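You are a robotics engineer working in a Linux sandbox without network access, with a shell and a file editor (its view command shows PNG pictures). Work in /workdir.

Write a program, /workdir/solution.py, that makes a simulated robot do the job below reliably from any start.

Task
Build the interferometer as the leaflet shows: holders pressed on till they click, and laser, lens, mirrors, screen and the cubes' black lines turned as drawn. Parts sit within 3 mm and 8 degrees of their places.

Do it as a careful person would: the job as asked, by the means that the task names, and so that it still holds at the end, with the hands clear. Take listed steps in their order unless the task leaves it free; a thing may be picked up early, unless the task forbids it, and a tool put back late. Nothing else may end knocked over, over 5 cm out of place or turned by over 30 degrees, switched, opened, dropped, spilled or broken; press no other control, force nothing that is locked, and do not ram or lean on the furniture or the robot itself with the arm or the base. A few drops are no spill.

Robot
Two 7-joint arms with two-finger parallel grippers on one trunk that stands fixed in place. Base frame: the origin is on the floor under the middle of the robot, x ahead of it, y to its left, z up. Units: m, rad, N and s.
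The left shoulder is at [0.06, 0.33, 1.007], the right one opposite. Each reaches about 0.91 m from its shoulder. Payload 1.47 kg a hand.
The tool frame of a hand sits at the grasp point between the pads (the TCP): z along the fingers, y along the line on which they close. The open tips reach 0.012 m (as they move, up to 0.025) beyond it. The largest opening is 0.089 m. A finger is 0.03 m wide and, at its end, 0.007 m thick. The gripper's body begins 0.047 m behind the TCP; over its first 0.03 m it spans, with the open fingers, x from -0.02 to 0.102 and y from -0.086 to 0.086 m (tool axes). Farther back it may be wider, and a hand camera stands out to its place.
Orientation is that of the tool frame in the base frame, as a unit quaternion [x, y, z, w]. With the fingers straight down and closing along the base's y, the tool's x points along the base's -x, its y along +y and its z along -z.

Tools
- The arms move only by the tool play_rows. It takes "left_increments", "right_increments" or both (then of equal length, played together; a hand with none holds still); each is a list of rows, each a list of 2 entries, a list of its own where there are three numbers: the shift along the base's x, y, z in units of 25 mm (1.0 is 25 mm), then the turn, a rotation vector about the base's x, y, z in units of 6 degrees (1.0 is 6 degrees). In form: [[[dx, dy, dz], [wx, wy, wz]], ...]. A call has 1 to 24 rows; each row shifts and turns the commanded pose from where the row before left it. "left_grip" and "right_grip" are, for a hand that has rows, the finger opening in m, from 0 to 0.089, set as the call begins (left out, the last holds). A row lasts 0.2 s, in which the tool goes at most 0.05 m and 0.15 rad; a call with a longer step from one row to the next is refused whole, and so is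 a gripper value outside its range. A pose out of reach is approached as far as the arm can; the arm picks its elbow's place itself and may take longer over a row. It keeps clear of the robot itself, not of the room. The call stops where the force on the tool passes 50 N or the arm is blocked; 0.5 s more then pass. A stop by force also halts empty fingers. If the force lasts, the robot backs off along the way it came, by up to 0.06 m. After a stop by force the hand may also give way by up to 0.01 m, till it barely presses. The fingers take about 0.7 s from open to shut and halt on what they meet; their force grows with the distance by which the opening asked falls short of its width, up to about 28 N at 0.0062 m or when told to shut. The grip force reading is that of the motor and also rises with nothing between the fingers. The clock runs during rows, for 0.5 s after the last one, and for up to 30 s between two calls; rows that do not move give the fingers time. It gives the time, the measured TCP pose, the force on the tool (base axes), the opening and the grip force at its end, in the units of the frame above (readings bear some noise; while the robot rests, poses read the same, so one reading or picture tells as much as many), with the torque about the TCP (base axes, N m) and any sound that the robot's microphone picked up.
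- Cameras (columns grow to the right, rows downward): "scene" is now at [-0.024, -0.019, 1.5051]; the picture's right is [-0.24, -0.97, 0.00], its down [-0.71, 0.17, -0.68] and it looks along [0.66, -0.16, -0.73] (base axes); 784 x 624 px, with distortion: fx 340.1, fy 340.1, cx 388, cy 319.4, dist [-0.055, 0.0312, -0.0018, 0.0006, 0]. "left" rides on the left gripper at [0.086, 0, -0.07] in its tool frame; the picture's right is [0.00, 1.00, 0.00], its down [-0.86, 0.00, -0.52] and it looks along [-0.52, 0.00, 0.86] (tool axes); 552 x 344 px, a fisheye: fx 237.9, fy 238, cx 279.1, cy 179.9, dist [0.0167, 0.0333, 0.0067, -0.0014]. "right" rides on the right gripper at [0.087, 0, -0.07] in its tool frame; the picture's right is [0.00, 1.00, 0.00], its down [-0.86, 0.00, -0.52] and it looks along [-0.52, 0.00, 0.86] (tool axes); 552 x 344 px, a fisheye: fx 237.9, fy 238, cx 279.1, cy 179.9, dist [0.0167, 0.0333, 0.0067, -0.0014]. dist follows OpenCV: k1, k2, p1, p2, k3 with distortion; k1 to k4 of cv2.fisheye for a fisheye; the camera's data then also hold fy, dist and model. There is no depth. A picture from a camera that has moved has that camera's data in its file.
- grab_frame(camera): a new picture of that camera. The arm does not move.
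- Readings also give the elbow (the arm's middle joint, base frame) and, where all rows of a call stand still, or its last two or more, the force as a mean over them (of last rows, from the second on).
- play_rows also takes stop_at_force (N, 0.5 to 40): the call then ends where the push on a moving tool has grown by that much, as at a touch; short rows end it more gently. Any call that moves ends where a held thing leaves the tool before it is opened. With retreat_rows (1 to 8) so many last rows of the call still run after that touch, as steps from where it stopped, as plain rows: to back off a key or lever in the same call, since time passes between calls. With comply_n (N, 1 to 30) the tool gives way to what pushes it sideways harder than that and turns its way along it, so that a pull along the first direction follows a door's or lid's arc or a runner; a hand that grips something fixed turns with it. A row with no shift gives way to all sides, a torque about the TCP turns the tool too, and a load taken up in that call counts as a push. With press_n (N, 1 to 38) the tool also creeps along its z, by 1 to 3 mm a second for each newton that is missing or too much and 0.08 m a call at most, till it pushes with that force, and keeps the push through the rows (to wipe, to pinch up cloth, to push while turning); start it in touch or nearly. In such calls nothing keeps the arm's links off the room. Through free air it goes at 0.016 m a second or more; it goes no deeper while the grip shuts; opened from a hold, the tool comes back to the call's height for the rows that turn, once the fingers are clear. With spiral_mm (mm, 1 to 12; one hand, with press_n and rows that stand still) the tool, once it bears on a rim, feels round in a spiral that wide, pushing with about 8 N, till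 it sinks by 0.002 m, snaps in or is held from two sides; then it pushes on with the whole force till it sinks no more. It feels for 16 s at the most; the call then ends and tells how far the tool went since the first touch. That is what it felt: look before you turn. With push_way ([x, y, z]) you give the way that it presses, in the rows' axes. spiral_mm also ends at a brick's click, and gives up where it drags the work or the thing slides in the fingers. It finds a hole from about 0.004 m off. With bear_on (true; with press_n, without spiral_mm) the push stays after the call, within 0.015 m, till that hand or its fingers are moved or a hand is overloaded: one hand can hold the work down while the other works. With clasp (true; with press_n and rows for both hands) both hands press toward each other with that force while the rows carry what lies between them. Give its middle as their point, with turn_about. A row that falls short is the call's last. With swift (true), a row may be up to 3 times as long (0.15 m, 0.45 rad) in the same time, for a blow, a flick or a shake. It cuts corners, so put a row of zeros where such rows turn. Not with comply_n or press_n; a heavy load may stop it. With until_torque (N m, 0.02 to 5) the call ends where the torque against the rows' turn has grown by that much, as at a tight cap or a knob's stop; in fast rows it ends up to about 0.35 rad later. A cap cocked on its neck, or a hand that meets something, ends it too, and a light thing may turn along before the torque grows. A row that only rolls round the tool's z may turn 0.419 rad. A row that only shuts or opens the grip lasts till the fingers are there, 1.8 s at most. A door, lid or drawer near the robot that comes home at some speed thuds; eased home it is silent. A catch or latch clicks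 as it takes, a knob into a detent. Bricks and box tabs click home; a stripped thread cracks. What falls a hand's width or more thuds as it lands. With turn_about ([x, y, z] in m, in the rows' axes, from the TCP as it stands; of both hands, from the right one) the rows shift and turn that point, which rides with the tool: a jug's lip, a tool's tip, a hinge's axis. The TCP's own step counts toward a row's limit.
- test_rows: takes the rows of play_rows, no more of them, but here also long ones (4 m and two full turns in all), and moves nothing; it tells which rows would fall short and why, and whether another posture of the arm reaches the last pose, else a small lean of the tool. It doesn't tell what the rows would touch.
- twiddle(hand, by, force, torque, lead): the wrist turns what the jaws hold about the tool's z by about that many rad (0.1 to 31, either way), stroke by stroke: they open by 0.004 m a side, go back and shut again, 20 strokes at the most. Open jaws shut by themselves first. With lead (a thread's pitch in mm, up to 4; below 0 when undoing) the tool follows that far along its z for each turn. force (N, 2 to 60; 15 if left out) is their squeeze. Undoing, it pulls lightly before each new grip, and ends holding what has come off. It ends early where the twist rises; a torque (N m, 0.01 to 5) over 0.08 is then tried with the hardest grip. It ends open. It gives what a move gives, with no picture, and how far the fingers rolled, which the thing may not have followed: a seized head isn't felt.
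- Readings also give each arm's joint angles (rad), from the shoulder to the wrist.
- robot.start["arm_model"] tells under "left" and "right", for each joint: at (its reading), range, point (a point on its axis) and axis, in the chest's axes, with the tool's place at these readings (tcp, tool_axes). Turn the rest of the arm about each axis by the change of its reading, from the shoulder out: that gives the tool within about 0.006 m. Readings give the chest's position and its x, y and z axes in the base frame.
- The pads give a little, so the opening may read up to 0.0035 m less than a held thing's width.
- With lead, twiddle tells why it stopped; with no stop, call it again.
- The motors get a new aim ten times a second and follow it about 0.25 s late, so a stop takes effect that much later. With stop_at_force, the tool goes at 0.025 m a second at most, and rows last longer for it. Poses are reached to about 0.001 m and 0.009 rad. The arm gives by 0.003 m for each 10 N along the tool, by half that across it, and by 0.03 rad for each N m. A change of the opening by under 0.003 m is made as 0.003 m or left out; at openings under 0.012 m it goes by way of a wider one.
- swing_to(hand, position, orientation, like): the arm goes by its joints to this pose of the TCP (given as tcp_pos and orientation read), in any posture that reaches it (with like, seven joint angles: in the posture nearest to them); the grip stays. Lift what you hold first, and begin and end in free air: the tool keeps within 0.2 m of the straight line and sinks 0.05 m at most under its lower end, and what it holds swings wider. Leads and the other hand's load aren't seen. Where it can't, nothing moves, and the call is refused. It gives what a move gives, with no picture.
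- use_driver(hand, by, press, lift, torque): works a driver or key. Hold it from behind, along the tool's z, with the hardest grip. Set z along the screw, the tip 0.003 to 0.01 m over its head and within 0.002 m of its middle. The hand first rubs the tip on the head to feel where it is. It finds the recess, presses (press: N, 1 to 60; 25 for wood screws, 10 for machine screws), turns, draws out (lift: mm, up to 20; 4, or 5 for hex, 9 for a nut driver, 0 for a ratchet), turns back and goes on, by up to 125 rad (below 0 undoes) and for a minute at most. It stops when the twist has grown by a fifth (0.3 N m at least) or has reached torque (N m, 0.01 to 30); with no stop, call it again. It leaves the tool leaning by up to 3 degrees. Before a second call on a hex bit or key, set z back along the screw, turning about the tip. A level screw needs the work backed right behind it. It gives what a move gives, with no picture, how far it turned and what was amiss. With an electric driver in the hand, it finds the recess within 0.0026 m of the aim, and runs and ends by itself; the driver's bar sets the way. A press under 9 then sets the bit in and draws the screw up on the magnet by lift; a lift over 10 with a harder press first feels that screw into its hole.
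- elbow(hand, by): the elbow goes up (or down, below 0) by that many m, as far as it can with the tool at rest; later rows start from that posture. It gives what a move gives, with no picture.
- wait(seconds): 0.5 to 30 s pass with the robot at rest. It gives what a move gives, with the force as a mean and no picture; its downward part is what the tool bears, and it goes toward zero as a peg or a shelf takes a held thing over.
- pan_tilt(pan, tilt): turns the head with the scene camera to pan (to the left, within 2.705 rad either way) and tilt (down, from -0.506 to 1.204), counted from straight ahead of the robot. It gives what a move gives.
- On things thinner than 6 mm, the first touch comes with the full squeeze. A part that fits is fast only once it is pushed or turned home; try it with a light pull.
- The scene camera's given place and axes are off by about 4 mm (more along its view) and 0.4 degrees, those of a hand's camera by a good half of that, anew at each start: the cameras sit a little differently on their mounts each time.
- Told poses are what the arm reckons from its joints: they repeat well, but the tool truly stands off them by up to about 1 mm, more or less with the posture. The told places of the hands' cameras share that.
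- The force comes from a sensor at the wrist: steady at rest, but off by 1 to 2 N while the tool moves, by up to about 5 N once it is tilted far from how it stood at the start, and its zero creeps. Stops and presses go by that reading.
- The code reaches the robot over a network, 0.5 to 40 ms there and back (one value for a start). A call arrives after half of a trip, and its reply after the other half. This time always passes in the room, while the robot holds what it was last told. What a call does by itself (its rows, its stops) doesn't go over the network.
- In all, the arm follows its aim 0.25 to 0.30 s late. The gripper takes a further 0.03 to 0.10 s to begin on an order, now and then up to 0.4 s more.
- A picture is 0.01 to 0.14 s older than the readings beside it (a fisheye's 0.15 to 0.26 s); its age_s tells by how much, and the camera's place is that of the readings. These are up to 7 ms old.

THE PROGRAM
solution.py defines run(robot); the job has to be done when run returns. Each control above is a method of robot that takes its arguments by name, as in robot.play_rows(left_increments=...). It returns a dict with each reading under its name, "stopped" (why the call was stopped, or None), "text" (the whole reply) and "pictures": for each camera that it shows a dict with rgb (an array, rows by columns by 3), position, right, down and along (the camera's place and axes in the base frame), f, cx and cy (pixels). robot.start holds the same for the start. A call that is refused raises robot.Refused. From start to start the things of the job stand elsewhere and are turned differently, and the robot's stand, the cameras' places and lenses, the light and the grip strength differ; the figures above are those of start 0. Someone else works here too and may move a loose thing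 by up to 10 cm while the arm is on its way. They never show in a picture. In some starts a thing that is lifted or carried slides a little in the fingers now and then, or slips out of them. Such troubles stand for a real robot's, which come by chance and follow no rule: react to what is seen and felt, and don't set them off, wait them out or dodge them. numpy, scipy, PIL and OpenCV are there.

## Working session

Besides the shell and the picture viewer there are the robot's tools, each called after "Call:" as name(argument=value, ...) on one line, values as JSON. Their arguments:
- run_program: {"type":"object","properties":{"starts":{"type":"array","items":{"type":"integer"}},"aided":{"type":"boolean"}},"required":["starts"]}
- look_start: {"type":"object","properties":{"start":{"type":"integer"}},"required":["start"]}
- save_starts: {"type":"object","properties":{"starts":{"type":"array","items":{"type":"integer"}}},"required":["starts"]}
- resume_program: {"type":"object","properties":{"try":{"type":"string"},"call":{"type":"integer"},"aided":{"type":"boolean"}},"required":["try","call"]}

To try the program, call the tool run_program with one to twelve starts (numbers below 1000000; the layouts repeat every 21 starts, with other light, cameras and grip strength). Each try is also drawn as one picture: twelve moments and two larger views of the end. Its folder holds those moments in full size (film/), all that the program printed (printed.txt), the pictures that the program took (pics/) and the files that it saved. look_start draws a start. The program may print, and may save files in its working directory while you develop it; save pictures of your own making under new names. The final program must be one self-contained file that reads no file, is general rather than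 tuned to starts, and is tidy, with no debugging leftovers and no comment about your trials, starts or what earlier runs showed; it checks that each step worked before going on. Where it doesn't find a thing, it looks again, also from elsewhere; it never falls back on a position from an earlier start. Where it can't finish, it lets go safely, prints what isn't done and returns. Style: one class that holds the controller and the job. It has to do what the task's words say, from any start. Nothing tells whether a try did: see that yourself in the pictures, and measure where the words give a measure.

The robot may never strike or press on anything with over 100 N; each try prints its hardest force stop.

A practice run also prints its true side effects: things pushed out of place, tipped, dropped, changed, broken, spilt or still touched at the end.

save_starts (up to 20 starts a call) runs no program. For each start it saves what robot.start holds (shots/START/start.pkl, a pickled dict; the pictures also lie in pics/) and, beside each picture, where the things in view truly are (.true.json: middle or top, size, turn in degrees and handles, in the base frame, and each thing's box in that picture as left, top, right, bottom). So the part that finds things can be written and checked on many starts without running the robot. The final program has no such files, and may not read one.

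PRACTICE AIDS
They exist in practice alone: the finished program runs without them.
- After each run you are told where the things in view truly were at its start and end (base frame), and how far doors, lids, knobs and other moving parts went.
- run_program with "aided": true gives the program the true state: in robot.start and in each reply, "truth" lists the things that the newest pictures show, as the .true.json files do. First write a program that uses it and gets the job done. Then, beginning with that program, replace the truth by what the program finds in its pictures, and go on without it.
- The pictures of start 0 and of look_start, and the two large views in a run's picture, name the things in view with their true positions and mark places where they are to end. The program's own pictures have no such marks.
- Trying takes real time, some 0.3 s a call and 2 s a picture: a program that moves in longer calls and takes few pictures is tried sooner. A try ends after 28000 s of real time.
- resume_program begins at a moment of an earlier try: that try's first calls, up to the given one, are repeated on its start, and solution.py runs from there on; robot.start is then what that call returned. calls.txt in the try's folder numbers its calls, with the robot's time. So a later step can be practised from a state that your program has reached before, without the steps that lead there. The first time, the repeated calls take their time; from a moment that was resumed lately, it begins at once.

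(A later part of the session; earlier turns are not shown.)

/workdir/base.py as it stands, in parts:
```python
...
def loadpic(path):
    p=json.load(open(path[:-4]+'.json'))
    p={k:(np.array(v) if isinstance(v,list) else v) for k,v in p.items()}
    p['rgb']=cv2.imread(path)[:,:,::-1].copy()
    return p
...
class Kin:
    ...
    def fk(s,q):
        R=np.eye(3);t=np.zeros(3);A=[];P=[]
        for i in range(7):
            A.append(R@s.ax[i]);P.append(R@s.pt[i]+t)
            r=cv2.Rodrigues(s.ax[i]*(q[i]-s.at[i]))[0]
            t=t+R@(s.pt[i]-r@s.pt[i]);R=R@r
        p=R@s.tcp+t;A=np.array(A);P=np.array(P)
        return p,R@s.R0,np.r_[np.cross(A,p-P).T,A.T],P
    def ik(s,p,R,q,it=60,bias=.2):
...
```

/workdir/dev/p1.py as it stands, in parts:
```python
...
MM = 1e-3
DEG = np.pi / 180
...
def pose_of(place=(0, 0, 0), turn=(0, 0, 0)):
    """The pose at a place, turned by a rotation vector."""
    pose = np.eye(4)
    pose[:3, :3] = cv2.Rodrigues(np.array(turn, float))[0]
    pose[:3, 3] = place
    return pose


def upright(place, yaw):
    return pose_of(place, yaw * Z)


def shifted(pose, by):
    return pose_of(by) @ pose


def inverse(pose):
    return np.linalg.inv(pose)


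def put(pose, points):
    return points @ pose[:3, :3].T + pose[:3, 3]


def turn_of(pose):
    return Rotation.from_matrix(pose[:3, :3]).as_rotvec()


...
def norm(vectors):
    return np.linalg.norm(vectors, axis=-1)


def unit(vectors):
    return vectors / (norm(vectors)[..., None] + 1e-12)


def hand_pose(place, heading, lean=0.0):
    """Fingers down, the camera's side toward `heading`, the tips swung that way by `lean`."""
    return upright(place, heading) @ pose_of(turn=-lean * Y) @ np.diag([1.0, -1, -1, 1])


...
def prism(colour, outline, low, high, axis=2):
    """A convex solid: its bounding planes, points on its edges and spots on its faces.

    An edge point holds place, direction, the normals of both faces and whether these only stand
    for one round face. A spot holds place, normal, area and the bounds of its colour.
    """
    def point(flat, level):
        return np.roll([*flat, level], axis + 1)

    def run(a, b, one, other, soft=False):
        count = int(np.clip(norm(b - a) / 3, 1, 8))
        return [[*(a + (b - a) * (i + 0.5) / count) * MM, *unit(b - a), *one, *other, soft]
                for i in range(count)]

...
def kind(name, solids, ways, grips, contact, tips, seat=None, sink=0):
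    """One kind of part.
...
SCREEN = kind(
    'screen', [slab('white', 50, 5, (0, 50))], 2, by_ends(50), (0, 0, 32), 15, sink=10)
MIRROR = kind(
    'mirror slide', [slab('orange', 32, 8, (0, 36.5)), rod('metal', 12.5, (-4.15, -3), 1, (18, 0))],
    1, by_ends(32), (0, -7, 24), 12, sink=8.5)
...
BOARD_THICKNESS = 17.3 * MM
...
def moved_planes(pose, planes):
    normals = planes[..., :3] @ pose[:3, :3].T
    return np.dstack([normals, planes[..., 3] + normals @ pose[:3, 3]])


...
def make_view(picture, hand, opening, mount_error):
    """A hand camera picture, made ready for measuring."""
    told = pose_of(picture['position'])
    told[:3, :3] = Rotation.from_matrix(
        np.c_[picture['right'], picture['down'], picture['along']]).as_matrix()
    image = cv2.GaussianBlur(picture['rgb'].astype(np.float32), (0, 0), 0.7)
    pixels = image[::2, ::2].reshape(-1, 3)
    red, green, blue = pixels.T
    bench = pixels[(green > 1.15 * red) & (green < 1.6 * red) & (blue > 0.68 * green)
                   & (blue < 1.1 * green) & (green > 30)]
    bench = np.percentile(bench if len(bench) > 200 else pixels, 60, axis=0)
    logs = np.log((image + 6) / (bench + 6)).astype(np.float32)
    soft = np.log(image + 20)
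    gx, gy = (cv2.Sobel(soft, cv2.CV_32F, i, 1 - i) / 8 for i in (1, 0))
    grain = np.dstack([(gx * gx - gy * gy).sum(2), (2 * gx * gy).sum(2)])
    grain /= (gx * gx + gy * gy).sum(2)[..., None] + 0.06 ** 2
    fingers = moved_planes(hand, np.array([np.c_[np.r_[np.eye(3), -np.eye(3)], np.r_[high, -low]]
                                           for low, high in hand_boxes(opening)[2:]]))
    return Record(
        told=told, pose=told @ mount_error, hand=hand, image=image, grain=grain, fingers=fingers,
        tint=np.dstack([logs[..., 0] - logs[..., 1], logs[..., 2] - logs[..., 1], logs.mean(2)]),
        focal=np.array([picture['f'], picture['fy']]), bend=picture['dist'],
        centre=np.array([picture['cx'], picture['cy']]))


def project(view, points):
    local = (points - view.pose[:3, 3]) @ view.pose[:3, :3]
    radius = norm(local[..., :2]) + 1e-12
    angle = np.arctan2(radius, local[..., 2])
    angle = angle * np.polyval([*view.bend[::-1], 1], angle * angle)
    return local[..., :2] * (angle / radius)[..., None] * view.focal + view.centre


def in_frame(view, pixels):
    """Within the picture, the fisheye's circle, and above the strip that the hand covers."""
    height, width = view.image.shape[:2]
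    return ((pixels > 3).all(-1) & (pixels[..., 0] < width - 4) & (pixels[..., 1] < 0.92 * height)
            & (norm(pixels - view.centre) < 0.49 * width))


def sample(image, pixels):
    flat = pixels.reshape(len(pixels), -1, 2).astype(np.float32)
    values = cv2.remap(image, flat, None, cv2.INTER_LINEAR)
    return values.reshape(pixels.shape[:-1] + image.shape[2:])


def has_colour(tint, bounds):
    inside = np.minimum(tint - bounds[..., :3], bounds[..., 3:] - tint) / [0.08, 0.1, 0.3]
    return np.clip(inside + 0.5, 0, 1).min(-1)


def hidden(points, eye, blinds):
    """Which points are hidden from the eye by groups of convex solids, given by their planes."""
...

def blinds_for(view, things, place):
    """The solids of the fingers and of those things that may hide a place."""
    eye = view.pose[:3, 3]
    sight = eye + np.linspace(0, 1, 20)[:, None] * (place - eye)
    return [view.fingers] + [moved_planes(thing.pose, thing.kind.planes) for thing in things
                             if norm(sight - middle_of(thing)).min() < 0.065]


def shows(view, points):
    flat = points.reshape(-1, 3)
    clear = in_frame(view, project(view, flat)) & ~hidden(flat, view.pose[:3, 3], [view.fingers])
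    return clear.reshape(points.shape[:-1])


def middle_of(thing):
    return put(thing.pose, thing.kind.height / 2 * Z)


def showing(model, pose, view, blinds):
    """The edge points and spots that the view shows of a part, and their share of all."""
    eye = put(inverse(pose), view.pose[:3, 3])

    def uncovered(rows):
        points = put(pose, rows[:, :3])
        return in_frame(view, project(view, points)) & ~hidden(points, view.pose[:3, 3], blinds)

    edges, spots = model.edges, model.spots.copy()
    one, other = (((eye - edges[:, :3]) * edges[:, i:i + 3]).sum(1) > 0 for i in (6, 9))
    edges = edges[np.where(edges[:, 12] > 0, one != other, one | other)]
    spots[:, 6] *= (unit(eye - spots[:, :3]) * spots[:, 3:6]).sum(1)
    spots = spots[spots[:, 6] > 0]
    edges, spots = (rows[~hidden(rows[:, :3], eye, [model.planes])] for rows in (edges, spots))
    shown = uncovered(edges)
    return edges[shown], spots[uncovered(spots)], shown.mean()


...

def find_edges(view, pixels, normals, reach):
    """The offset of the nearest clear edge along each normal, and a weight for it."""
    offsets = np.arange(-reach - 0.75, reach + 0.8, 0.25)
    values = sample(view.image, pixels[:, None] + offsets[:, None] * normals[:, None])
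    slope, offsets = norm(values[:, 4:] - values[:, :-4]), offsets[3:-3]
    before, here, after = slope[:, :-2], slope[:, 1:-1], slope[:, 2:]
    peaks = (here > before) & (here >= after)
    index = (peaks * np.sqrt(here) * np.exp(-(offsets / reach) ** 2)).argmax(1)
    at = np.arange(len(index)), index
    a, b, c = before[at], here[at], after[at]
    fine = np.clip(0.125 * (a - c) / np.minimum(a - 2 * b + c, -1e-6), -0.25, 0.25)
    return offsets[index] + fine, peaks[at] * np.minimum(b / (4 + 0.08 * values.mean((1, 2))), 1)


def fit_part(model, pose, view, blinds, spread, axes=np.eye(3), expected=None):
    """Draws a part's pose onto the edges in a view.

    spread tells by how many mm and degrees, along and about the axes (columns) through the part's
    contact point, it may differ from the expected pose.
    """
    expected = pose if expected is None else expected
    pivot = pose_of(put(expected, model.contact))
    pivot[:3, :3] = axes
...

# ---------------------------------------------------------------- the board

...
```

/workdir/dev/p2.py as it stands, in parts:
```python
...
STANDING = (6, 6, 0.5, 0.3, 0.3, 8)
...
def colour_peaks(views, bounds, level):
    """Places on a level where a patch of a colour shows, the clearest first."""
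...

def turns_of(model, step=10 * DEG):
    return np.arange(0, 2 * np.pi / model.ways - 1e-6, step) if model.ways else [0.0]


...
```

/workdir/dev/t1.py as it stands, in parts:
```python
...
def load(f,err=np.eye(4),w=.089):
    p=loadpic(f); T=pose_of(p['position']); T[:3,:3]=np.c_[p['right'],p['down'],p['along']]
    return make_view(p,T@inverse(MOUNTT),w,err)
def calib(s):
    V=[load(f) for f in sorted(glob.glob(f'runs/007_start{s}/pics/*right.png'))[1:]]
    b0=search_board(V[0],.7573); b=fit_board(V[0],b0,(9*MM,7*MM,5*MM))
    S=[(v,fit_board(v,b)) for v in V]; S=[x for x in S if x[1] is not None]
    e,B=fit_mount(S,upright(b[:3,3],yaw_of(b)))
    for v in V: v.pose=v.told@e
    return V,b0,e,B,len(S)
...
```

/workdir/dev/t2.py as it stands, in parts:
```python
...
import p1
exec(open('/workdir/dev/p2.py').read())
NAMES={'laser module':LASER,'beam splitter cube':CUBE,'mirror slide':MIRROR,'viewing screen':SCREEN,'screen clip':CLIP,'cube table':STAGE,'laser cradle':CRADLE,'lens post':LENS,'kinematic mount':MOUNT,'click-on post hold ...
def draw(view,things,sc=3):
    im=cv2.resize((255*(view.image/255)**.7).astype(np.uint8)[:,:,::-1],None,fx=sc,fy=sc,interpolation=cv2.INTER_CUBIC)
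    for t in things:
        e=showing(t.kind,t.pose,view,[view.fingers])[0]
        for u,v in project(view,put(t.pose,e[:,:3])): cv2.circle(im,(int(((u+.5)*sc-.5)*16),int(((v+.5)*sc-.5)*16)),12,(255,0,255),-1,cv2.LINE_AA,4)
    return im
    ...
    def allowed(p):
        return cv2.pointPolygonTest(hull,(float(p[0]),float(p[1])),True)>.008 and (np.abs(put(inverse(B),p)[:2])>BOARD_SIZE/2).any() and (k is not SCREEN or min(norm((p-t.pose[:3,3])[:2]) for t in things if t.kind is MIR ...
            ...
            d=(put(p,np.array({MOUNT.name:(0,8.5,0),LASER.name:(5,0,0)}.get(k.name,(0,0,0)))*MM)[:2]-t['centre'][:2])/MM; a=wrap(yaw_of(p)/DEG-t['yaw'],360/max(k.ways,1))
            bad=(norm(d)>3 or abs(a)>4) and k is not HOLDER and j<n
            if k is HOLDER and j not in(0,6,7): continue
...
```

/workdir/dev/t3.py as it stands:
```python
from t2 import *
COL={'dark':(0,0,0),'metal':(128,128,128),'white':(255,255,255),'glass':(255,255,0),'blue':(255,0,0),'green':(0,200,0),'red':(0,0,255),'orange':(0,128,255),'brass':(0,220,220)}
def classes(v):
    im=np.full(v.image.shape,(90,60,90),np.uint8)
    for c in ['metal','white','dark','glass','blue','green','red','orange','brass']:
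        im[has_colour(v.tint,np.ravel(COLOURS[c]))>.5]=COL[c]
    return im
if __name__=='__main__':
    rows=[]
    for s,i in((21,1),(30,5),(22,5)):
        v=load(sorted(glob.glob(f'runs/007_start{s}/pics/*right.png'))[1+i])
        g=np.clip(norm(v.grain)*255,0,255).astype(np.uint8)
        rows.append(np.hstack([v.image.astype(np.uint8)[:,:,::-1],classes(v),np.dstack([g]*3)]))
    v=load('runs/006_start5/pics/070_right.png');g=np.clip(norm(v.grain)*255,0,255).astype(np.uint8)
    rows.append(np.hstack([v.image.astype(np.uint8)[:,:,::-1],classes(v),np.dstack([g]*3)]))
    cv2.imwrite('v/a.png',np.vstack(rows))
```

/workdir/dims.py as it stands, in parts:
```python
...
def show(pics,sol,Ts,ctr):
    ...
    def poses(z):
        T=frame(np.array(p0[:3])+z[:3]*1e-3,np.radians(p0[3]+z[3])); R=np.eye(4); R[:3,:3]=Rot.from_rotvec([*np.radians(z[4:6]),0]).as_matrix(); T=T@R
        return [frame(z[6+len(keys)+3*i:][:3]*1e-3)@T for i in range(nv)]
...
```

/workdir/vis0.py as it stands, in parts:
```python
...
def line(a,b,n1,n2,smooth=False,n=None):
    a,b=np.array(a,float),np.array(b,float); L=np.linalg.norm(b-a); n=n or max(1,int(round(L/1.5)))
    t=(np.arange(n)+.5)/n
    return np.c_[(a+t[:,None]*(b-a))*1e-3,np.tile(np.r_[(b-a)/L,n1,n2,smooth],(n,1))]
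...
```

View /workdir/v/a.png

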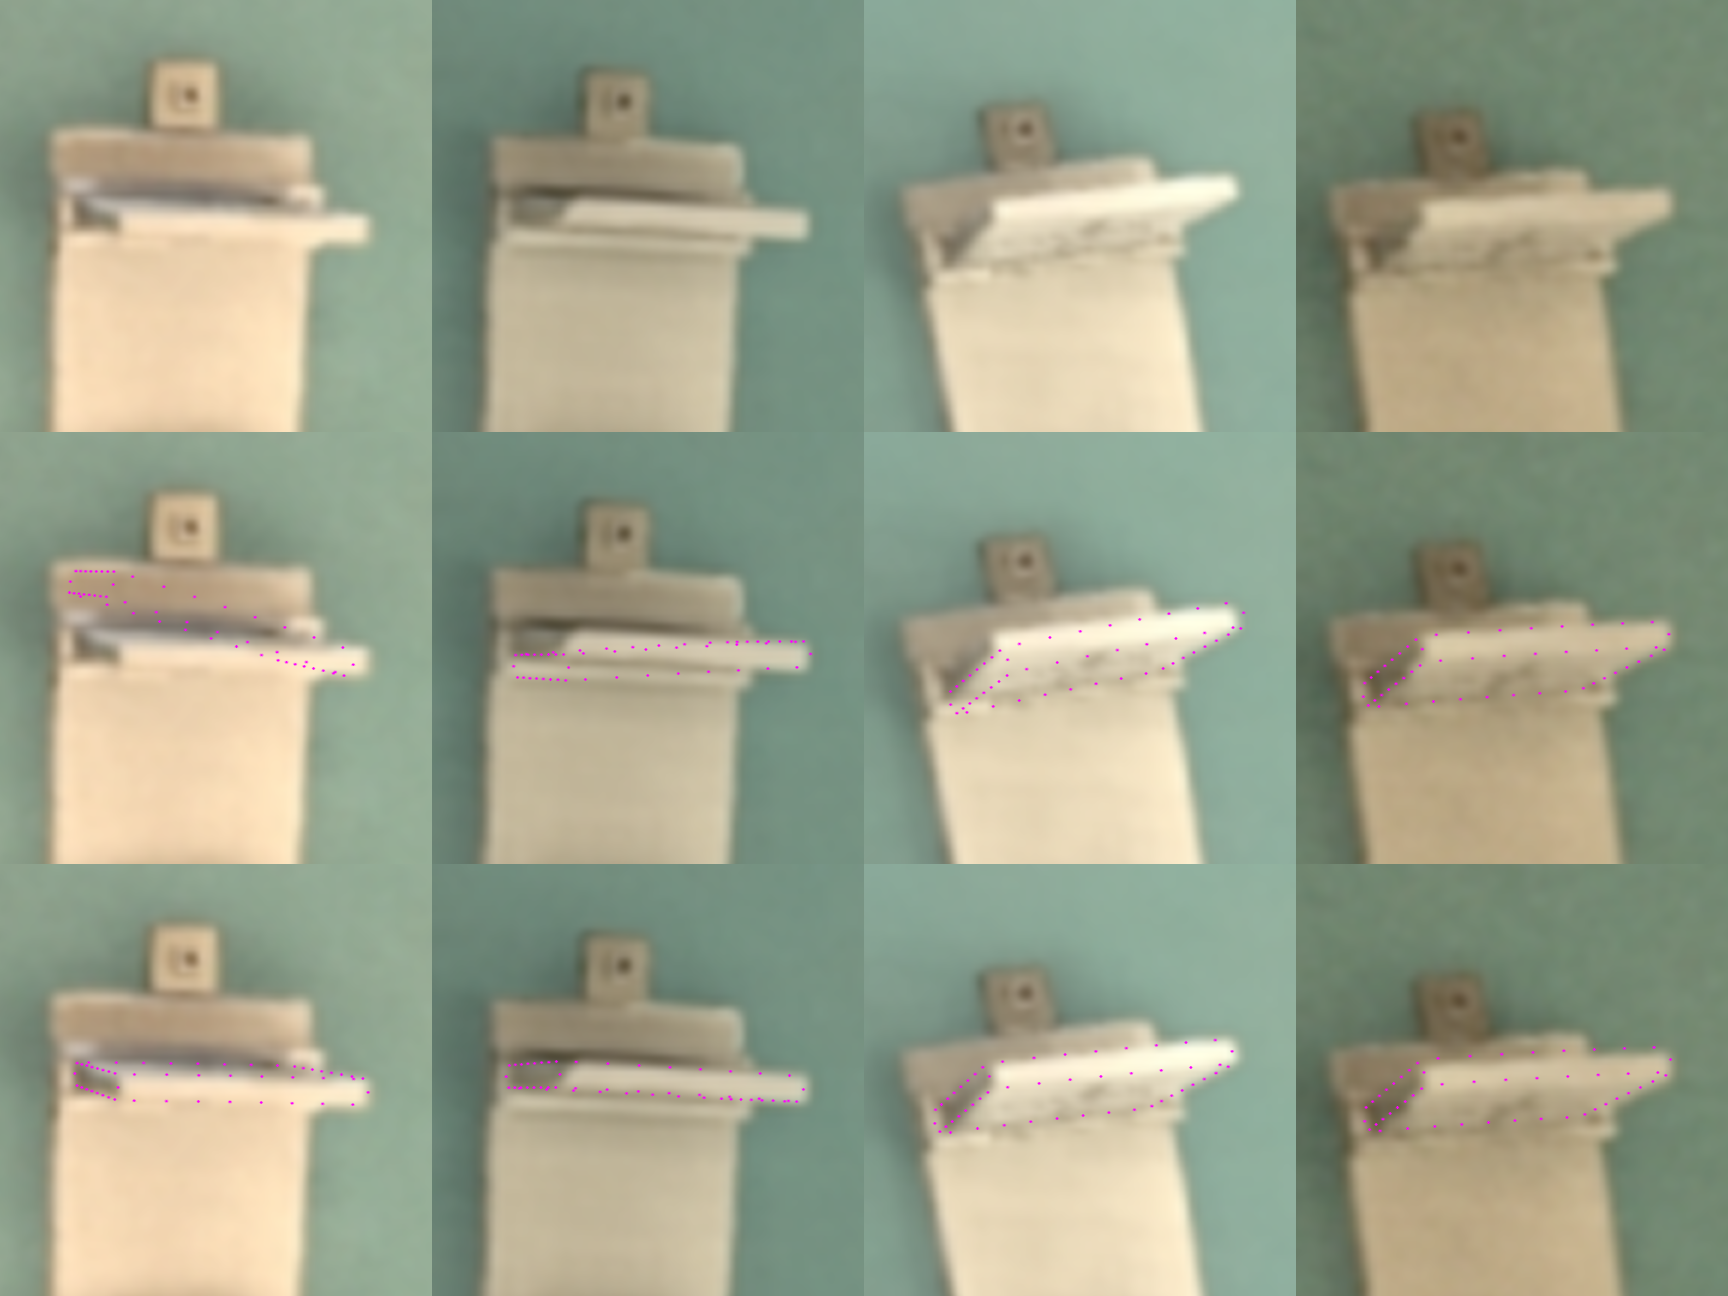

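```bash
cd /workdir && python3 - <<'E'
s=open('dev/p1.py').read()
s=s.replace("""        return [[*(a + (b - a) * (i + 0.5) / count) * MM, *unit(b - a), *one, *other, soft]
                for i in range(count)]""","""        piece = (b - a) / count * MM
        return [[*(a * MM + (i + 0.5) * piece), *piece, *one, *other, soft] for i in range(count)]""")
s=s.replace("""    An edge point holds place, direction, the normals of both faces and whether these only stand
    for one round face.""","""    An edge point holds place, run, the normals of both faces and whether these only stand
    for one round face.""")
s=s.replace("""    grain /= (gx * gx + gy * gy).sum(2)[..., None] + 0.06 ** 2
""","""    grain /= maximum_filter((gx * gx + gy * gy).sum(2), 3)[..., None] + 0.05 ** 2
""")
a=s.index("def blinds_for("); b=s.index("def shows(")
s=s[:a]+'''def aimed(view, things, place):
    """The view, knowing of the fingers and things that may hide a place."""
    eye = view.pose[:3, 3]
    sight = eye + np.linspace(0, 1, 20)[:, None] * (place - eye)
    blinds = [moved_planes(thing.pose, thing.kind.planes) for thing in things
              if norm(sight - middle_of(thing)).min() < 0.065]
    return Record(**vars(view), blinds=[view.fingers] + blinds)


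'''+s[b:]
a=s.index("def showing("); b=s.index("def find_edges(")
s=s[:a]+'''def showing(model, pose, view):
    """The edge points and spots that an aimed view shows of a part, and their share of all."""
    eye = put(inverse(pose), view.pose[:3, 3])
    edges, spots = model.edges, model.spots.copy()
    one, other = (((eye - edges[:, :3]) * edges[:, i:i + 3]).sum(1) > 0 for i in (6, 9))
    edges = edges[np.where(edges[:, 12] > 0, one != other, one | other)]
    spots[:, 6] *= (unit(eye - spots[:, :3]) * spots[:, 3:6]).sum(1)
    rows = np.vstack([edges, spots[spots[:, 6] > 0]])
    is_edge = np.arange(len(rows)) < len(edges)
    facing, points = ~hidden(rows[:, :3], eye, [model.planes]), put(pose, rows[:, :3])
    shown = (facing & in_frame(view, project(view, points))
             & ~hidden(points, view.pose[:3, 3], view.blinds))
    return rows[shown & is_edge], rows[shown & ~is_edge], shown[facing & is_edge].mean()


def outline(view, pose, edges):
    """Edge points as pixels, the edges' normals there, and weights for their length."""
    pixels = project(view, put(pose, edges[:, :3]))
    run = project(view, put(pose, edges[:, :3] + edges[:, 3:6])) - pixels
    return pixels, unit(run)[:, ::-1] * [-1, 1], np.minimum(norm(run) / 4, 1)


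def likeness(model, pose, views, shifts=np.zeros((1, 3))):
    """How well edges and colours agree with a part at a pose, for each of some small shifts.

    It runs from 0 to nearly 1, and is 0 where too little of the part would show.
    """
    def swept(rows):
        points = put(pose, rows[:, :3])
        pixels = project(view, points)
        slopes = (project(view, points[:, None] + MM * np.eye(3)) - pixels[:, None]) / MM
        return pixels[:, None] + shifts @ slopes

    scores = []
    for view in views:
        edges, spots, share = showing(model, pose, view)
        if share < 0.35 or len(spots) < 3:
            continue
        _, normals, lengths = outline(view, pose, edges)
        (nx, ny), grain, areas = normals.T, sample(view.grain, swept(edges)), np.sqrt(spots[:, 6])
        edge = lengths * (nx * nx - ny * ny) @ grain[..., 0] + lengths * 2 * nx * ny @ grain[..., 1]
        colour = areas @ has_colour(sample(view.tint, swept(spots)), spots[:, None, 7:])
        scores.append(np.sqrt(np.maximum(edge, 0) / lengths.sum()) * colour / areas.sum())
    return np.mean(scores, 0) if scores else np.zeros(len(shifts))


def best_match(model, poses, views, reach, axes=(X, Y)):
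    """The score and pose of the best match among the poses, each shifted by up to `reach`."""
    step = norm(put(poses[0], model.contact) - views[0].pose[:3, 3]) / 170
    ticks = np.arange(-np.ceil(reach / step), np.ceil(reach / step) + 1) * step
    shifts = np.stack(np.meshgrid(ticks, ticks), -1).reshape(-1, 2) @ np.array(axes)
    scores = np.array([likeness(model, pose, views, shifts) for pose in poses])
    i, j = np.unravel_index(scores.argmax(), scores.shape)
    return scores[i, j], shifted(poses[i], shifts[j])


'''+s[b:]
a=s.index("def fit_part("); b=s.index("# ---------------------------------------------------------------- the board")
s=s[:a]+'''def fit_part(model, pose, views, spread, axes=np.eye(3), expected=None):
    """Draws a part's pose onto the edges in some views.

    spread tells by how many mm and degrees, along and about the axes (columns) through the part's
    contact point, it may differ from the expected pose.
    """
    expected = pose if expected is None else expected
    pivot = pose_of(put(expected, model.contact))
    pivot[:3, :3] = axes
    scale = np.array(spread) * np.repeat([MM, DEG], 3)

    def posed(change):
        return pivot @ pose_of(*np.split(change * scale, 2)) @ inverse(pivot) @ expected

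    start = inverse(pivot) @ pose @ inverse(expected) @ pivot
    change = np.r_[start[:3, 3], turn_of(start)] / scale
    for reach in (3, 2.5, 2, 2, 1.5, 1.5):
        rows = [np.zeros((1, 8))]
        for view in views:
            edges = showing(model, posed(change), view)[0]
            if len(edges) < 12:
                continue
            pixels, normals, lengths = outline(view, posed(change), edges)
            offsets, clarity = find_edges(view, pixels, normals, reach)
            moved = project(view, np.array([put(posed(change + nudge), edges[:, :3])
                                            for nudge in 0.01 * np.eye(6)]))
            rows.append(np.c_[((moved - pixels) * normals).sum(2).T / 0.01, offsets,
                              clarity * lengths])
        rows = np.vstack(rows)
        slopes, offsets, weights, step = rows[:, :6], rows[:, 6], rows[:, 7], np.zeros(6)
        for _ in range(4):
            trust = weights / (1 + ((offsets - slopes @ step) / (0.4 * reach)) ** 2) / 0.8 ** 2
            step = np.linalg.solve(slopes.T * trust @ slopes + np.eye(6),
                                   slopes.T @ (trust * offsets) - change)
        change = change + step
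    return posed(change)


'''+s[b:]
open('dev/p1.py','w').write(s)
s=open('dev/p2.py').read()
a=s.index("def turns_of(")
s=s[:a]+'''def spun(pose, angles):
    return [pose @ upright((0, 0, 0), angle * DEG) for angle in angles]


def locate(model, pose, views, things, reach, swing, spread=STANDING):
    """The score and pose of the best match within `reach` and `swing` degrees of a pose."""
    views = [aimed(view, things, put(pose, model.contact)) for view in views]
    swing = min(swing, 180 / model.ways) if model.ways else 0
    score, pose = best_match(model, spun(pose, np.arange(-swing, swing + 1, 10)), views, reach)
    if score < 0.15:
        return score, pose
    pose = best_match(model, spun(pose, (-5, -2.5, 0, 2.5, 5)), views, 2 * MM)[1]
    pose = fit_part(model, pose, views, spread)
    return likeness(model, pose, views)[0], pose


def search_parts(model, views, floor, things, allowed):
    """What looks like a kind of part standing on a floor at allowed places, the best first."""
    def free(place, others):
        return all(norm((place - other.pose[:3, 3])[:2]) > 0.028 for other in others)

    def hindrance(view):
        around = peak + 0.025 * np.array([0 * X, X, Y, -X, -Y])
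        return norm(view.pose[:3, 3] - peak) / (shows(view, around).mean() ** 2 + 0.01)

    found = []
    for peak in colour_peaks(views, model.colour, floor + model.contact[2]):
        if allowed(peak) and free(peak, things):
            best = sorted(views, key=hindrance)[:3]
            score, pose = locate(model, upright((*peak[:2], floor), 0), best, things, 0.014, 180)
            found.append(Record(kind=model, pose=pose, score=score))
    kept = []
    for part in sorted(found, key=lambda part: -part.score):
        if free(part.pose[:3, 3], things + kept):
            kept.append(part)
    return kept
'''
open('dev/p2.py','w').write(s)
s=open('dev/t2.py').read()
s=s.replace("showing(t.kind,t.pose,view,[view.fingers])[0]","showing(t.kind,t.pose,aimed(view,[],X))[0]").replace("(norm(d)>3 or abs(a)>4)","(norm(d)>2.5 or abs(a)>2.5)")
open('dev/t2.py','w').write(s)
E
export OMP_NUM_THREADS=1 OPENBLAS_NUM_THREADS=1; (python3 dev/t2.py 21 22 23 24 25 26 > v/o1.txt 2>&1 &  python3 dev/t2.py 27 28 29 30 31 32 > v/o2.txt 2>&1; wait); cat v/o1.txt v/o2.txt
```

```text
21 61s table 0.61 0.56 |  clip 0.53 | laser 0.58 | slide 0.51 0.49 <0.33 |  cube 0.50 0.46 <0.29 | radle 0.64 <0.30 | mount 0.43 0.42 <0.29 | older 0.56 0.41 <0.15 |  post 0.56 <0.37 | creen 0.61 <0.44
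22 57s table 0.61 0.49 |  clip 0.52 | laser 0.62 | slide 0.57(181,-228,104) 0.55 <0.54 |  cube 0.50 0.49 <0.16 | radle 0.64 <0.27 | mount 0.43 0.39 <0.17 | older 0.56 0.44 <0.10 |  post 0.51 <0.28 | creen 0.69 <0.43
23 66s table 0.56 0.52 |  clip 0.52 | laser 0.64 | slide 0.48(-1,1,-3) 0.36(-1,1,-5) <0.25 |  cube 0.49 0.45 <0.34 | radle 0.60 <0.36 | mount 0.44 0.43 <0.23 | older 0.50 0.39 <0.14 |  post 0.53 <0.30 | creen 0.65 <0.42
24 56s table 0.59 0.54 |  clip 0.49 | laser 0.63 <0.05 | slide 0.57 0.53 <0.43 |  cube 0.53 0.46 <0.20 | radle 0.65 <0.24 | mount 0.43 0.37 <0.17 | older 0.55 0.48 <0.21 |  post 0.55 <0.22 | creen 0.56 <0.38
25 63s table 0.58 0.57 |  clip 0.49 | laser 0.65 | slide 0.51(0,-0,-3) 0.48 <0.32 |  cube 0.51 0.44 <0.18 | radle 0.65 <0.29 | mount 0.40 0.36 <0.34 | older 0.52 0.43 <0.17 |  post 0.49 <0.23 | creen 0.33(-20,28,-90) <0.29
26 55s table 0.62 0.50 |  clip 0.51 | laser 0.67 | slide 0.56 0.50 <0.24 |  cube 0.46 0.44 <0.21 | radle 0.68 <0.28 | mount 0.43 0.36 <0.16 | older 0.53 0.48 <0.18 |  post 0.54 <0.29 | creen 0.56 <0.45
27 64s table 0.60 0.58 |  clip 0.51 | laser 0.66 | slide 0.64 0.60 <0.39 |  cube 0.57 0.49 <0.26 | radle 0.68 <0.27 | mount 0.44 0.37 <0.19 | older 0.53 0.49 <0.08 |  post 0.59 <0.29 | creen 0.58 <0.36
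28 53s table 0.63 0.54 |  clip 0.50 | laser 0.60 | slide 0.61 0.60 <0.49 |  cube 0.49 0.40 <0.26 | radle 0.61 <0.25 | mount 0.41 0.36 <0.18 | older 0.54 0.48 <0.15 |  post 0.50 <0.26 | creen 0.54(-2,-1,6) <0.42
29 49s table 0.64 0.55 |  clip 0.48 | laser 0.61 | slide 0.58 0.50 <0.28 |  cube 0.49 0.47 <0.24 | radle 0.66 <0.23 | mount 0.43 0.36 <0.19 | older 0.51 0.43 <0.20 |  post 0.59 <0.23 | creen 0.58 <0.33
30 57s table 0.61 0.54 |  clip 0.52 | laser 0.61 | slide 0.48 0.45 <0.23 |  cube 0.47 0.46 <0.35 | radle 0.65 <0.25 | mount 0.39 0.36 <0.15 | older 0.48 0.39 <0.15 |  post 0.60 <0.28 | creen 0.54 <0.48
31 77s table 0.60 0.56 |  clip 0.49 | laser 0.64 <0.04 | slide 0.48 0.44 <0.33 |  cube 0.53 0.51 <0.18 | radle 0.64 <0.26 | mount 0.41 0.36 <0.22 | older 0.53 0.45 <0.17 |  post 0.59 <0.29 | creen 0.63 <0.48
32 62s table 0.60 0.52 |  clip 0.51 | laser 0.65 <0.04 | slide 0.62 0.46 <0.24 |  cube 0.55 0.51 <0.22 | radle 0.68 <0.26 | mount 0.43 0.38 <0.18 | older 0.51 0.43 <0.18 |  post 0.57 <0.28 | creen 0.59 <0.43
```

```bash
cd /workdir && cat > dev/t4.py <<'E'
from t2 import *
from t3 import classes
def crop(view,things,at,half=60,sc=4):
    u,v=project(view,at).round().astype(int); im=draw(view,things,sc); im=cv2.copyMakeBorder(im,*[half*sc]*4,cv2.BORDER_CONSTANT)
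    u=int(np.clip(u,0,551)); v=int(np.clip(v,0,343))
    return im[v*sc:(v+2*half)*sc,u*sc:(u+2*half)*sc]
if __name__=='__main__':
  ims=[]
  for s,k,off in ((22,MIRROR,(.181,-.228)),(25,SCREEN,(0,0)),(28,SCREEN,(0,0))):
    V,b0,e,B,n=calib(s); bench=B[2,3]-BOARD_THICKNESS
    t=[t for t in json.load(open(f'shots/{s-21}/pics/000_scene.true.json'))['things'] if NAMES.get(t['name']) is k][-1]
    at=np.r_[np.add(t['centre'][:2],off),bench+.03]
    F=search_parts(k,V,bench+.005,[],lambda p:norm(p-at)<.03)
    pk=colour_peaks(V,k.colour,bench+.005+k.contact[2]); print([((p-at)[:2]/MM).round() for p in pk if norm(p-at)<.03])
    P=upright((*t['centre'][:2],bench+.005),t['yaw']*DEG)
    print(s,[(f.score,f.pose[:2,3]) for f in F],at,[likeness(k,P,[aimed(v,[],X)]).round(2) for v in V],[likeness(k,F[0].pose,[aimed(v,[],X)]).round(2) for v in V])
    ims.append(np.hstack([crop(v,F[:1],at,34,4) for v in V]))
  cv2.imwrite('v/a.png',np.vstack(ims))
E
python3 dev/t4.py
```

```text
[array([ 13., -22.]), array([ 7., -1.]), array([ 4., 17.]), array([-26.,  -7.])]
22 [(np.float64(0.6535986882802922), array([ 0.89415978, -0.78177544])), (np.float64(0.5693757397123119), array([ 0.89244987, -0.75008326]))] [ 0.892     -0.75       0.7722711] [array([0.49]), array([0.]), array([0.49]), array([0.53]), array([0.]), array([0.56])] [array([0.65]), array([0.]), array([0.]), array([0.]), array([0.]), array([0.])]
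[array([15., 25.])]
25 [(np.float64(0.301531273382843), array([ 0.69841831, -0.60151731]))] [ 0.698      -0.614       0.77029659] [array([0.41]), array([0.]), array([0.31]), array([0.16]), array([0.]), array([0.6])] [array([0.32]), array([0.]), array([0.31]), array([0.18]), array([0.]), array([0.42])]
[array([-6.,  4.]), array([-24.,   4.])]
28 [(np.float64(0.5388635479884225), array([ 0.76838531, -0.52537912])), (np.float64(0.42224597016551596), array([ 0.73628208, -0.50126907]))] [ 0.77       -0.524       0.77012306] [array([0.61]), array([0.]), array([0.29]), array([0.]), array([0.]), array([0.65])] [array([0.6]), array([0.]), array([0.45]), array([0.]), array([0.]), array([0.56])]
```

View /workdir/v/a.png

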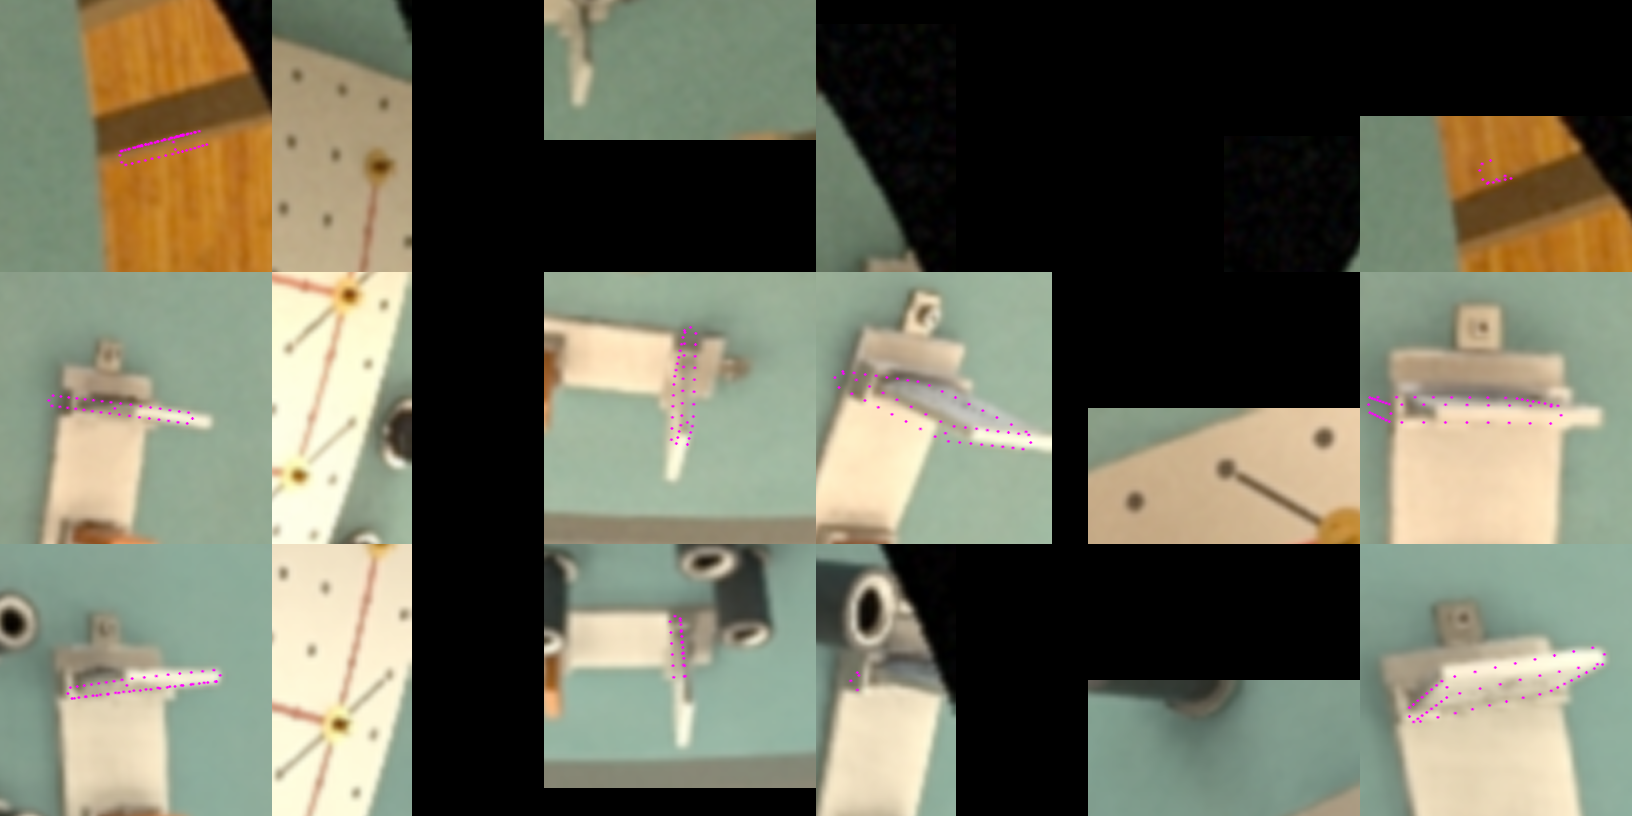

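```bash
cd /workdir && cat leaf.py | head -30; cat > dev/t5.py <<'E'
from t2 import *
import base
# ortho views on the bench plane in board frame, and the lean of the leaflet by plane sweep between scene and hand camera
ims=[]
for s in (21,24,26,30,31,32):
    V,b0,e,B,n=calib(s); bench=B[2,3]-BOARD_THICKNESS
    us,vs=np.arange(-.45,.45,.002),np.arange(.4,-.3,-.002)
    G=put(B,np.stack(np.broadcast_arrays(us[None],vs[:,None],-BOARD_THICKNESS),-1))
    im=sample(V[0].image,project(V[0],G)).astype(np.uint8)[:,:,::-1].copy()
    for v in (.15,.2,.25): cv2.line(im,(0,int((.4-v)/.002)),(20,int((.4-v)/.002)),(0,255,255))
    ims.append(im)
    sc=loadpic(f'runs/007_start{s}/pics/000_scene.png'); best=[]
    g=np.stack(np.meshgrid(np.arange(-.25,.3,.003),np.arange(0.01,.1,.003)),-1).reshape(-1,2)
    for v0 in np.arange(.18,.34,.01):
      for yaw in np.arange(-16,17,4):
        for lean in range(0,70,10):
            P=put(B@upright((0,v0,-BOARD_THICKNESS),yaw*DEG),np.c_[g[:,0],g[:,1]*np.sin(lean*DEG),g[:,1]*np.cos(lean*DEG)])
            a=project(V[0],P); m=in_frame(V[0],a); 
            if m.mean()<.3: continue
            x=sample(V[0].image,a[m])[:,0]; y=sample(sc['rgb'],base.project(sc,P[m]))[:,0]
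            best.append((np.corrcoef(x,y)[0,1].round(2),v0.round(3),yaw,lean))
    print(s,[tuple(map(float,b)) for b in sorted(best)[::-1][:3]])
cv2.imwrite('v/a.png',np.vstack([np.hstack(ims[:3]),np.hstack(ims[3:])]))
E
python3 dev/t5.py
```

```text
from base import *
import glob
fs=sorted(glob.glob('runs/004_start19/pics/*right.png'))[1:]
ims=[cv2.resize(cv2.imread(f)[:300,130:430],None,fx=2.6,fy=2.6,interpolation=cv2.INTER_CUBIC) for f in fs]
cv2.imwrite('v/l1.png',np.vstack([np.hstack(ims[:2]),np.hstack(ims[2:4])]))
cv2.imwrite('v/l2.png',np.vstack([np.hstack([ims[7],ims[6]]),np.hstack([ims[5],ims[4]])]))
21 [(0.95, 0.25, -8.0, 20.0), (0.92, 0.26, -12.0, 20.0), (0.9, 0.26, -8.0, 0.0)]
24 [(0.68, 0.19, -16.0, 60.0), (0.66, 0.18, -16.0, 60.0), (0.65, 0.19, -16.0, 50.0)]
26 [(0.73, 0.19, -16.0, 60.0), (0.73, 0.18, -16.0, 60.0), (0.72, 0.22, -8.0, 20.0)]
30 [(0.79, 0.26, -8.0, 10.0), (0.78, 0.25, -8.0, 20.0), (0.77, 0.26, -8.0, 20.0)]
31 [(0.77, 0.21, -16.0, 30.0), (0.77, 0.21, -16.0, 20.0), (0.77, 0.2, -16.0, 40.0)]
32 [(0.9, 0.2, 8.0, 30.0), (0.89, 0.21, 12.0, 20.0), (0.89, 0.21, 8.0, 20.0)]
```

View /workdir/v/a.png

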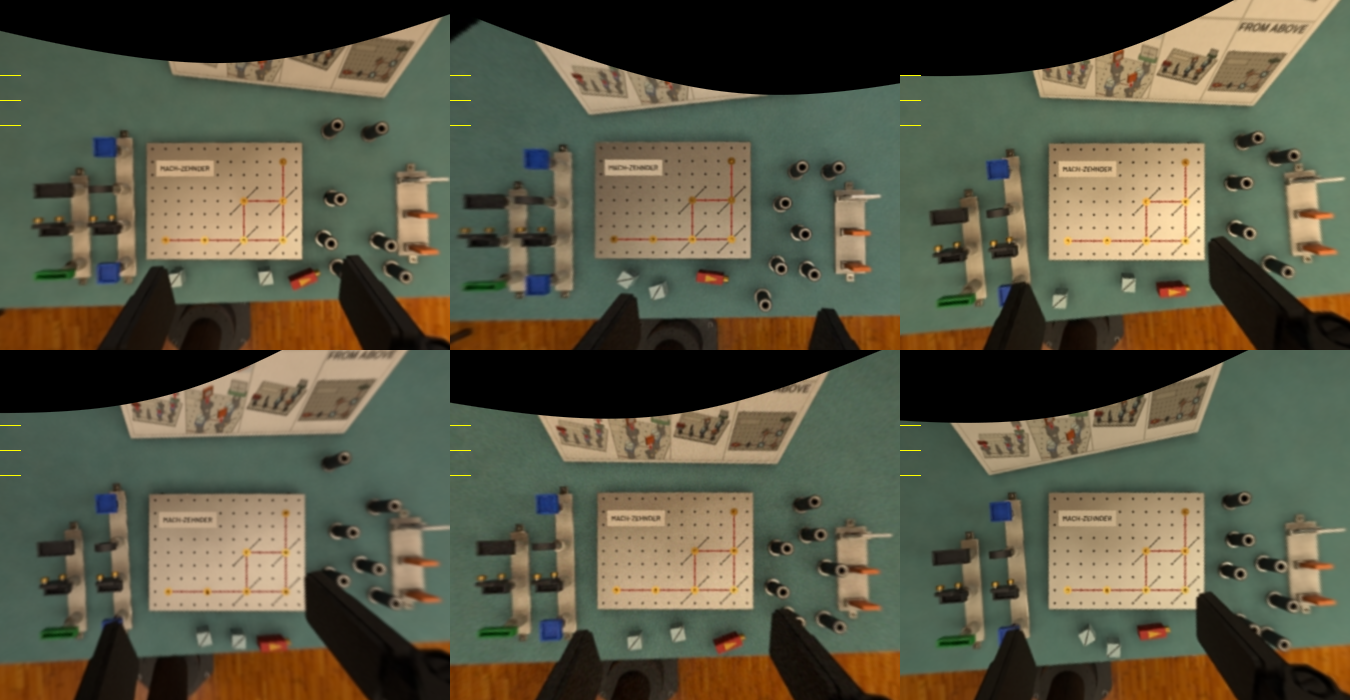

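```bash
cd /workdir && cat > dev/p2b.py <<'E'


# ---------------------------------------------------------------- the arm

UPPER_ARM, FOREARM, FOREARM_SLANT = 0.2977, 0.3512, 12.75 * DEG
WRIST_BACK, WRIST_ASIDE = 0.2468, 0.076


def posture(shoulder, hand):
    """With the elbow up: the wrist's distance from the shoulder, its bend and its roll."""
    fingers = hand[:3, 2]
    flange = hand[:3, 3] - WRIST_BACK * fingers - shoulder
    forearm = unit(flange * [1, 1, 0])
    for _ in range(4):
        aside = unit(forearm - (forearm @ fingers) * fingers)
        wrist = flange - WRIST_ASIDE * aside
        stretch, line = norm(wrist), unit(wrist)
        dip = FOREARM_SLANT + np.arccos(min(
            (stretch ** 2 + FOREARM ** 2 - UPPER_ARM ** 2) / (2 * stretch * FOREARM), 1))
        forearm = np.cos(dip) * line + np.sin(dip) * unit(line[2] * line - Z)
    bend = np.arccos(forearm @ fingers) * np.sign(aside[:2] @ flange[:2])
    return stretch, bend, np.arctan2(aside @ hand[:3, 1], aside @ hand[:3, 0])
E
cat > dev/t6.py <<'E'
from t2 import *
exec(open('/workdir/dev/p2b.py').read())
import base,pickle
K=base.Kin(pickle.load(open('shots/0/start.pkl','rb')),'right'); S=np.array([.06,-.33,1.007])
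for p,h,l in (((.6,-.3,.8),0,0),((.76,-.3,.8),0,0),((.5,-.25,.78),0,25),((.5,-.25,.78),0,0),((.5,-.25,.78),60,25),((.8,0,.8),0,35),((.6,-.1,.85),0,28),((.6,-.2,.85),90,17),((.6,-.3,.85),-135,0),((.55,-.3,.85),0,35),((.45,-.4,.78),140,10),((.7,-.3,.85),45,20)):
    H=hand_pose(p,h*DEG,l*DEG); q,e=K.ik(np.array(p),base.Rot.from_matrix(H[:3,:3]),[0,0,0,1.6,0,1.3,0],it=150)
    s,b,r=posture(S,H); print(p,h,l,'%.3f %.0f %.0f'%(s,b/DEG,r/DEG),(q/DEG).round(),'%.4f'%e,'%.3f'%norm(K.fk(q)[3][5]-S))
E
python3 dev/t6.py
```

```text
(0.6, -0.3, 0.8) 0 0 0.467 43 -3 [  3.  26.  -0. 111.  -0.  43.   3.] 0.0000 0.466
(0.76, -0.3, 0.8) 0 0 0.626 67 -2 [ 2. 60. -0. 54. -0. 67.  2.] 0.0000 0.626
(0.5, -0.25, 0.78) 0 25 0.407 -11 -164 [ 38.  13. -20. 152.  22.  -9.  -4.] 0.0000 0.282
(0.5, -0.25, 0.78) 0 0 0.372 32 -10 [ 10.  15.  -0. 134.  -0.  32.  10.] 0.0000 0.372
(0.5, -0.25, 0.78) 60 25 0.343 23 112 [   3.   12.    5.  141.   59.   22. -108.] 0.0000 0.338
(0.8, 0, 0.8) 0 35 0.622 30 -49 [ 31.  65.  -8.  57. -19.  28.  43.] 0.0000 0.620
(0.6, -0.1, 0.85) 0 28 0.428 17 -62 [ 31.  19.  -8. 122. -33.  15.  54.] 0.0000 0.422
(0.6, -0.2, 0.85) 90 17 0.476 48 97 [  5.  23.   3. 109.  21.  48. -96.] 0.0000 0.476
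(0.6, -0.3, 0.85) -135 0 0.473 49 -138 [  3.  21.  -0. 110.  -0.  49. 138.] 0.0000 0.473
(0.55, -0.3, 0.85) 0 35 0.420 -10 -174 [ 18.   6.  -8. 150.  24. -12. -15.] 0.0000 0.293
(0.45, -0.4, 0.78) 140 10 0.360 41 158 [ -13.   12.    1.  136.    7.   41. -158.] 0.0000 0.360
(0.7, -0.3, 0.85) 45 20 0.513 38 63 [ -5.  31.   5.  99.  20.  37. -60.] 0.0000 0.512
```

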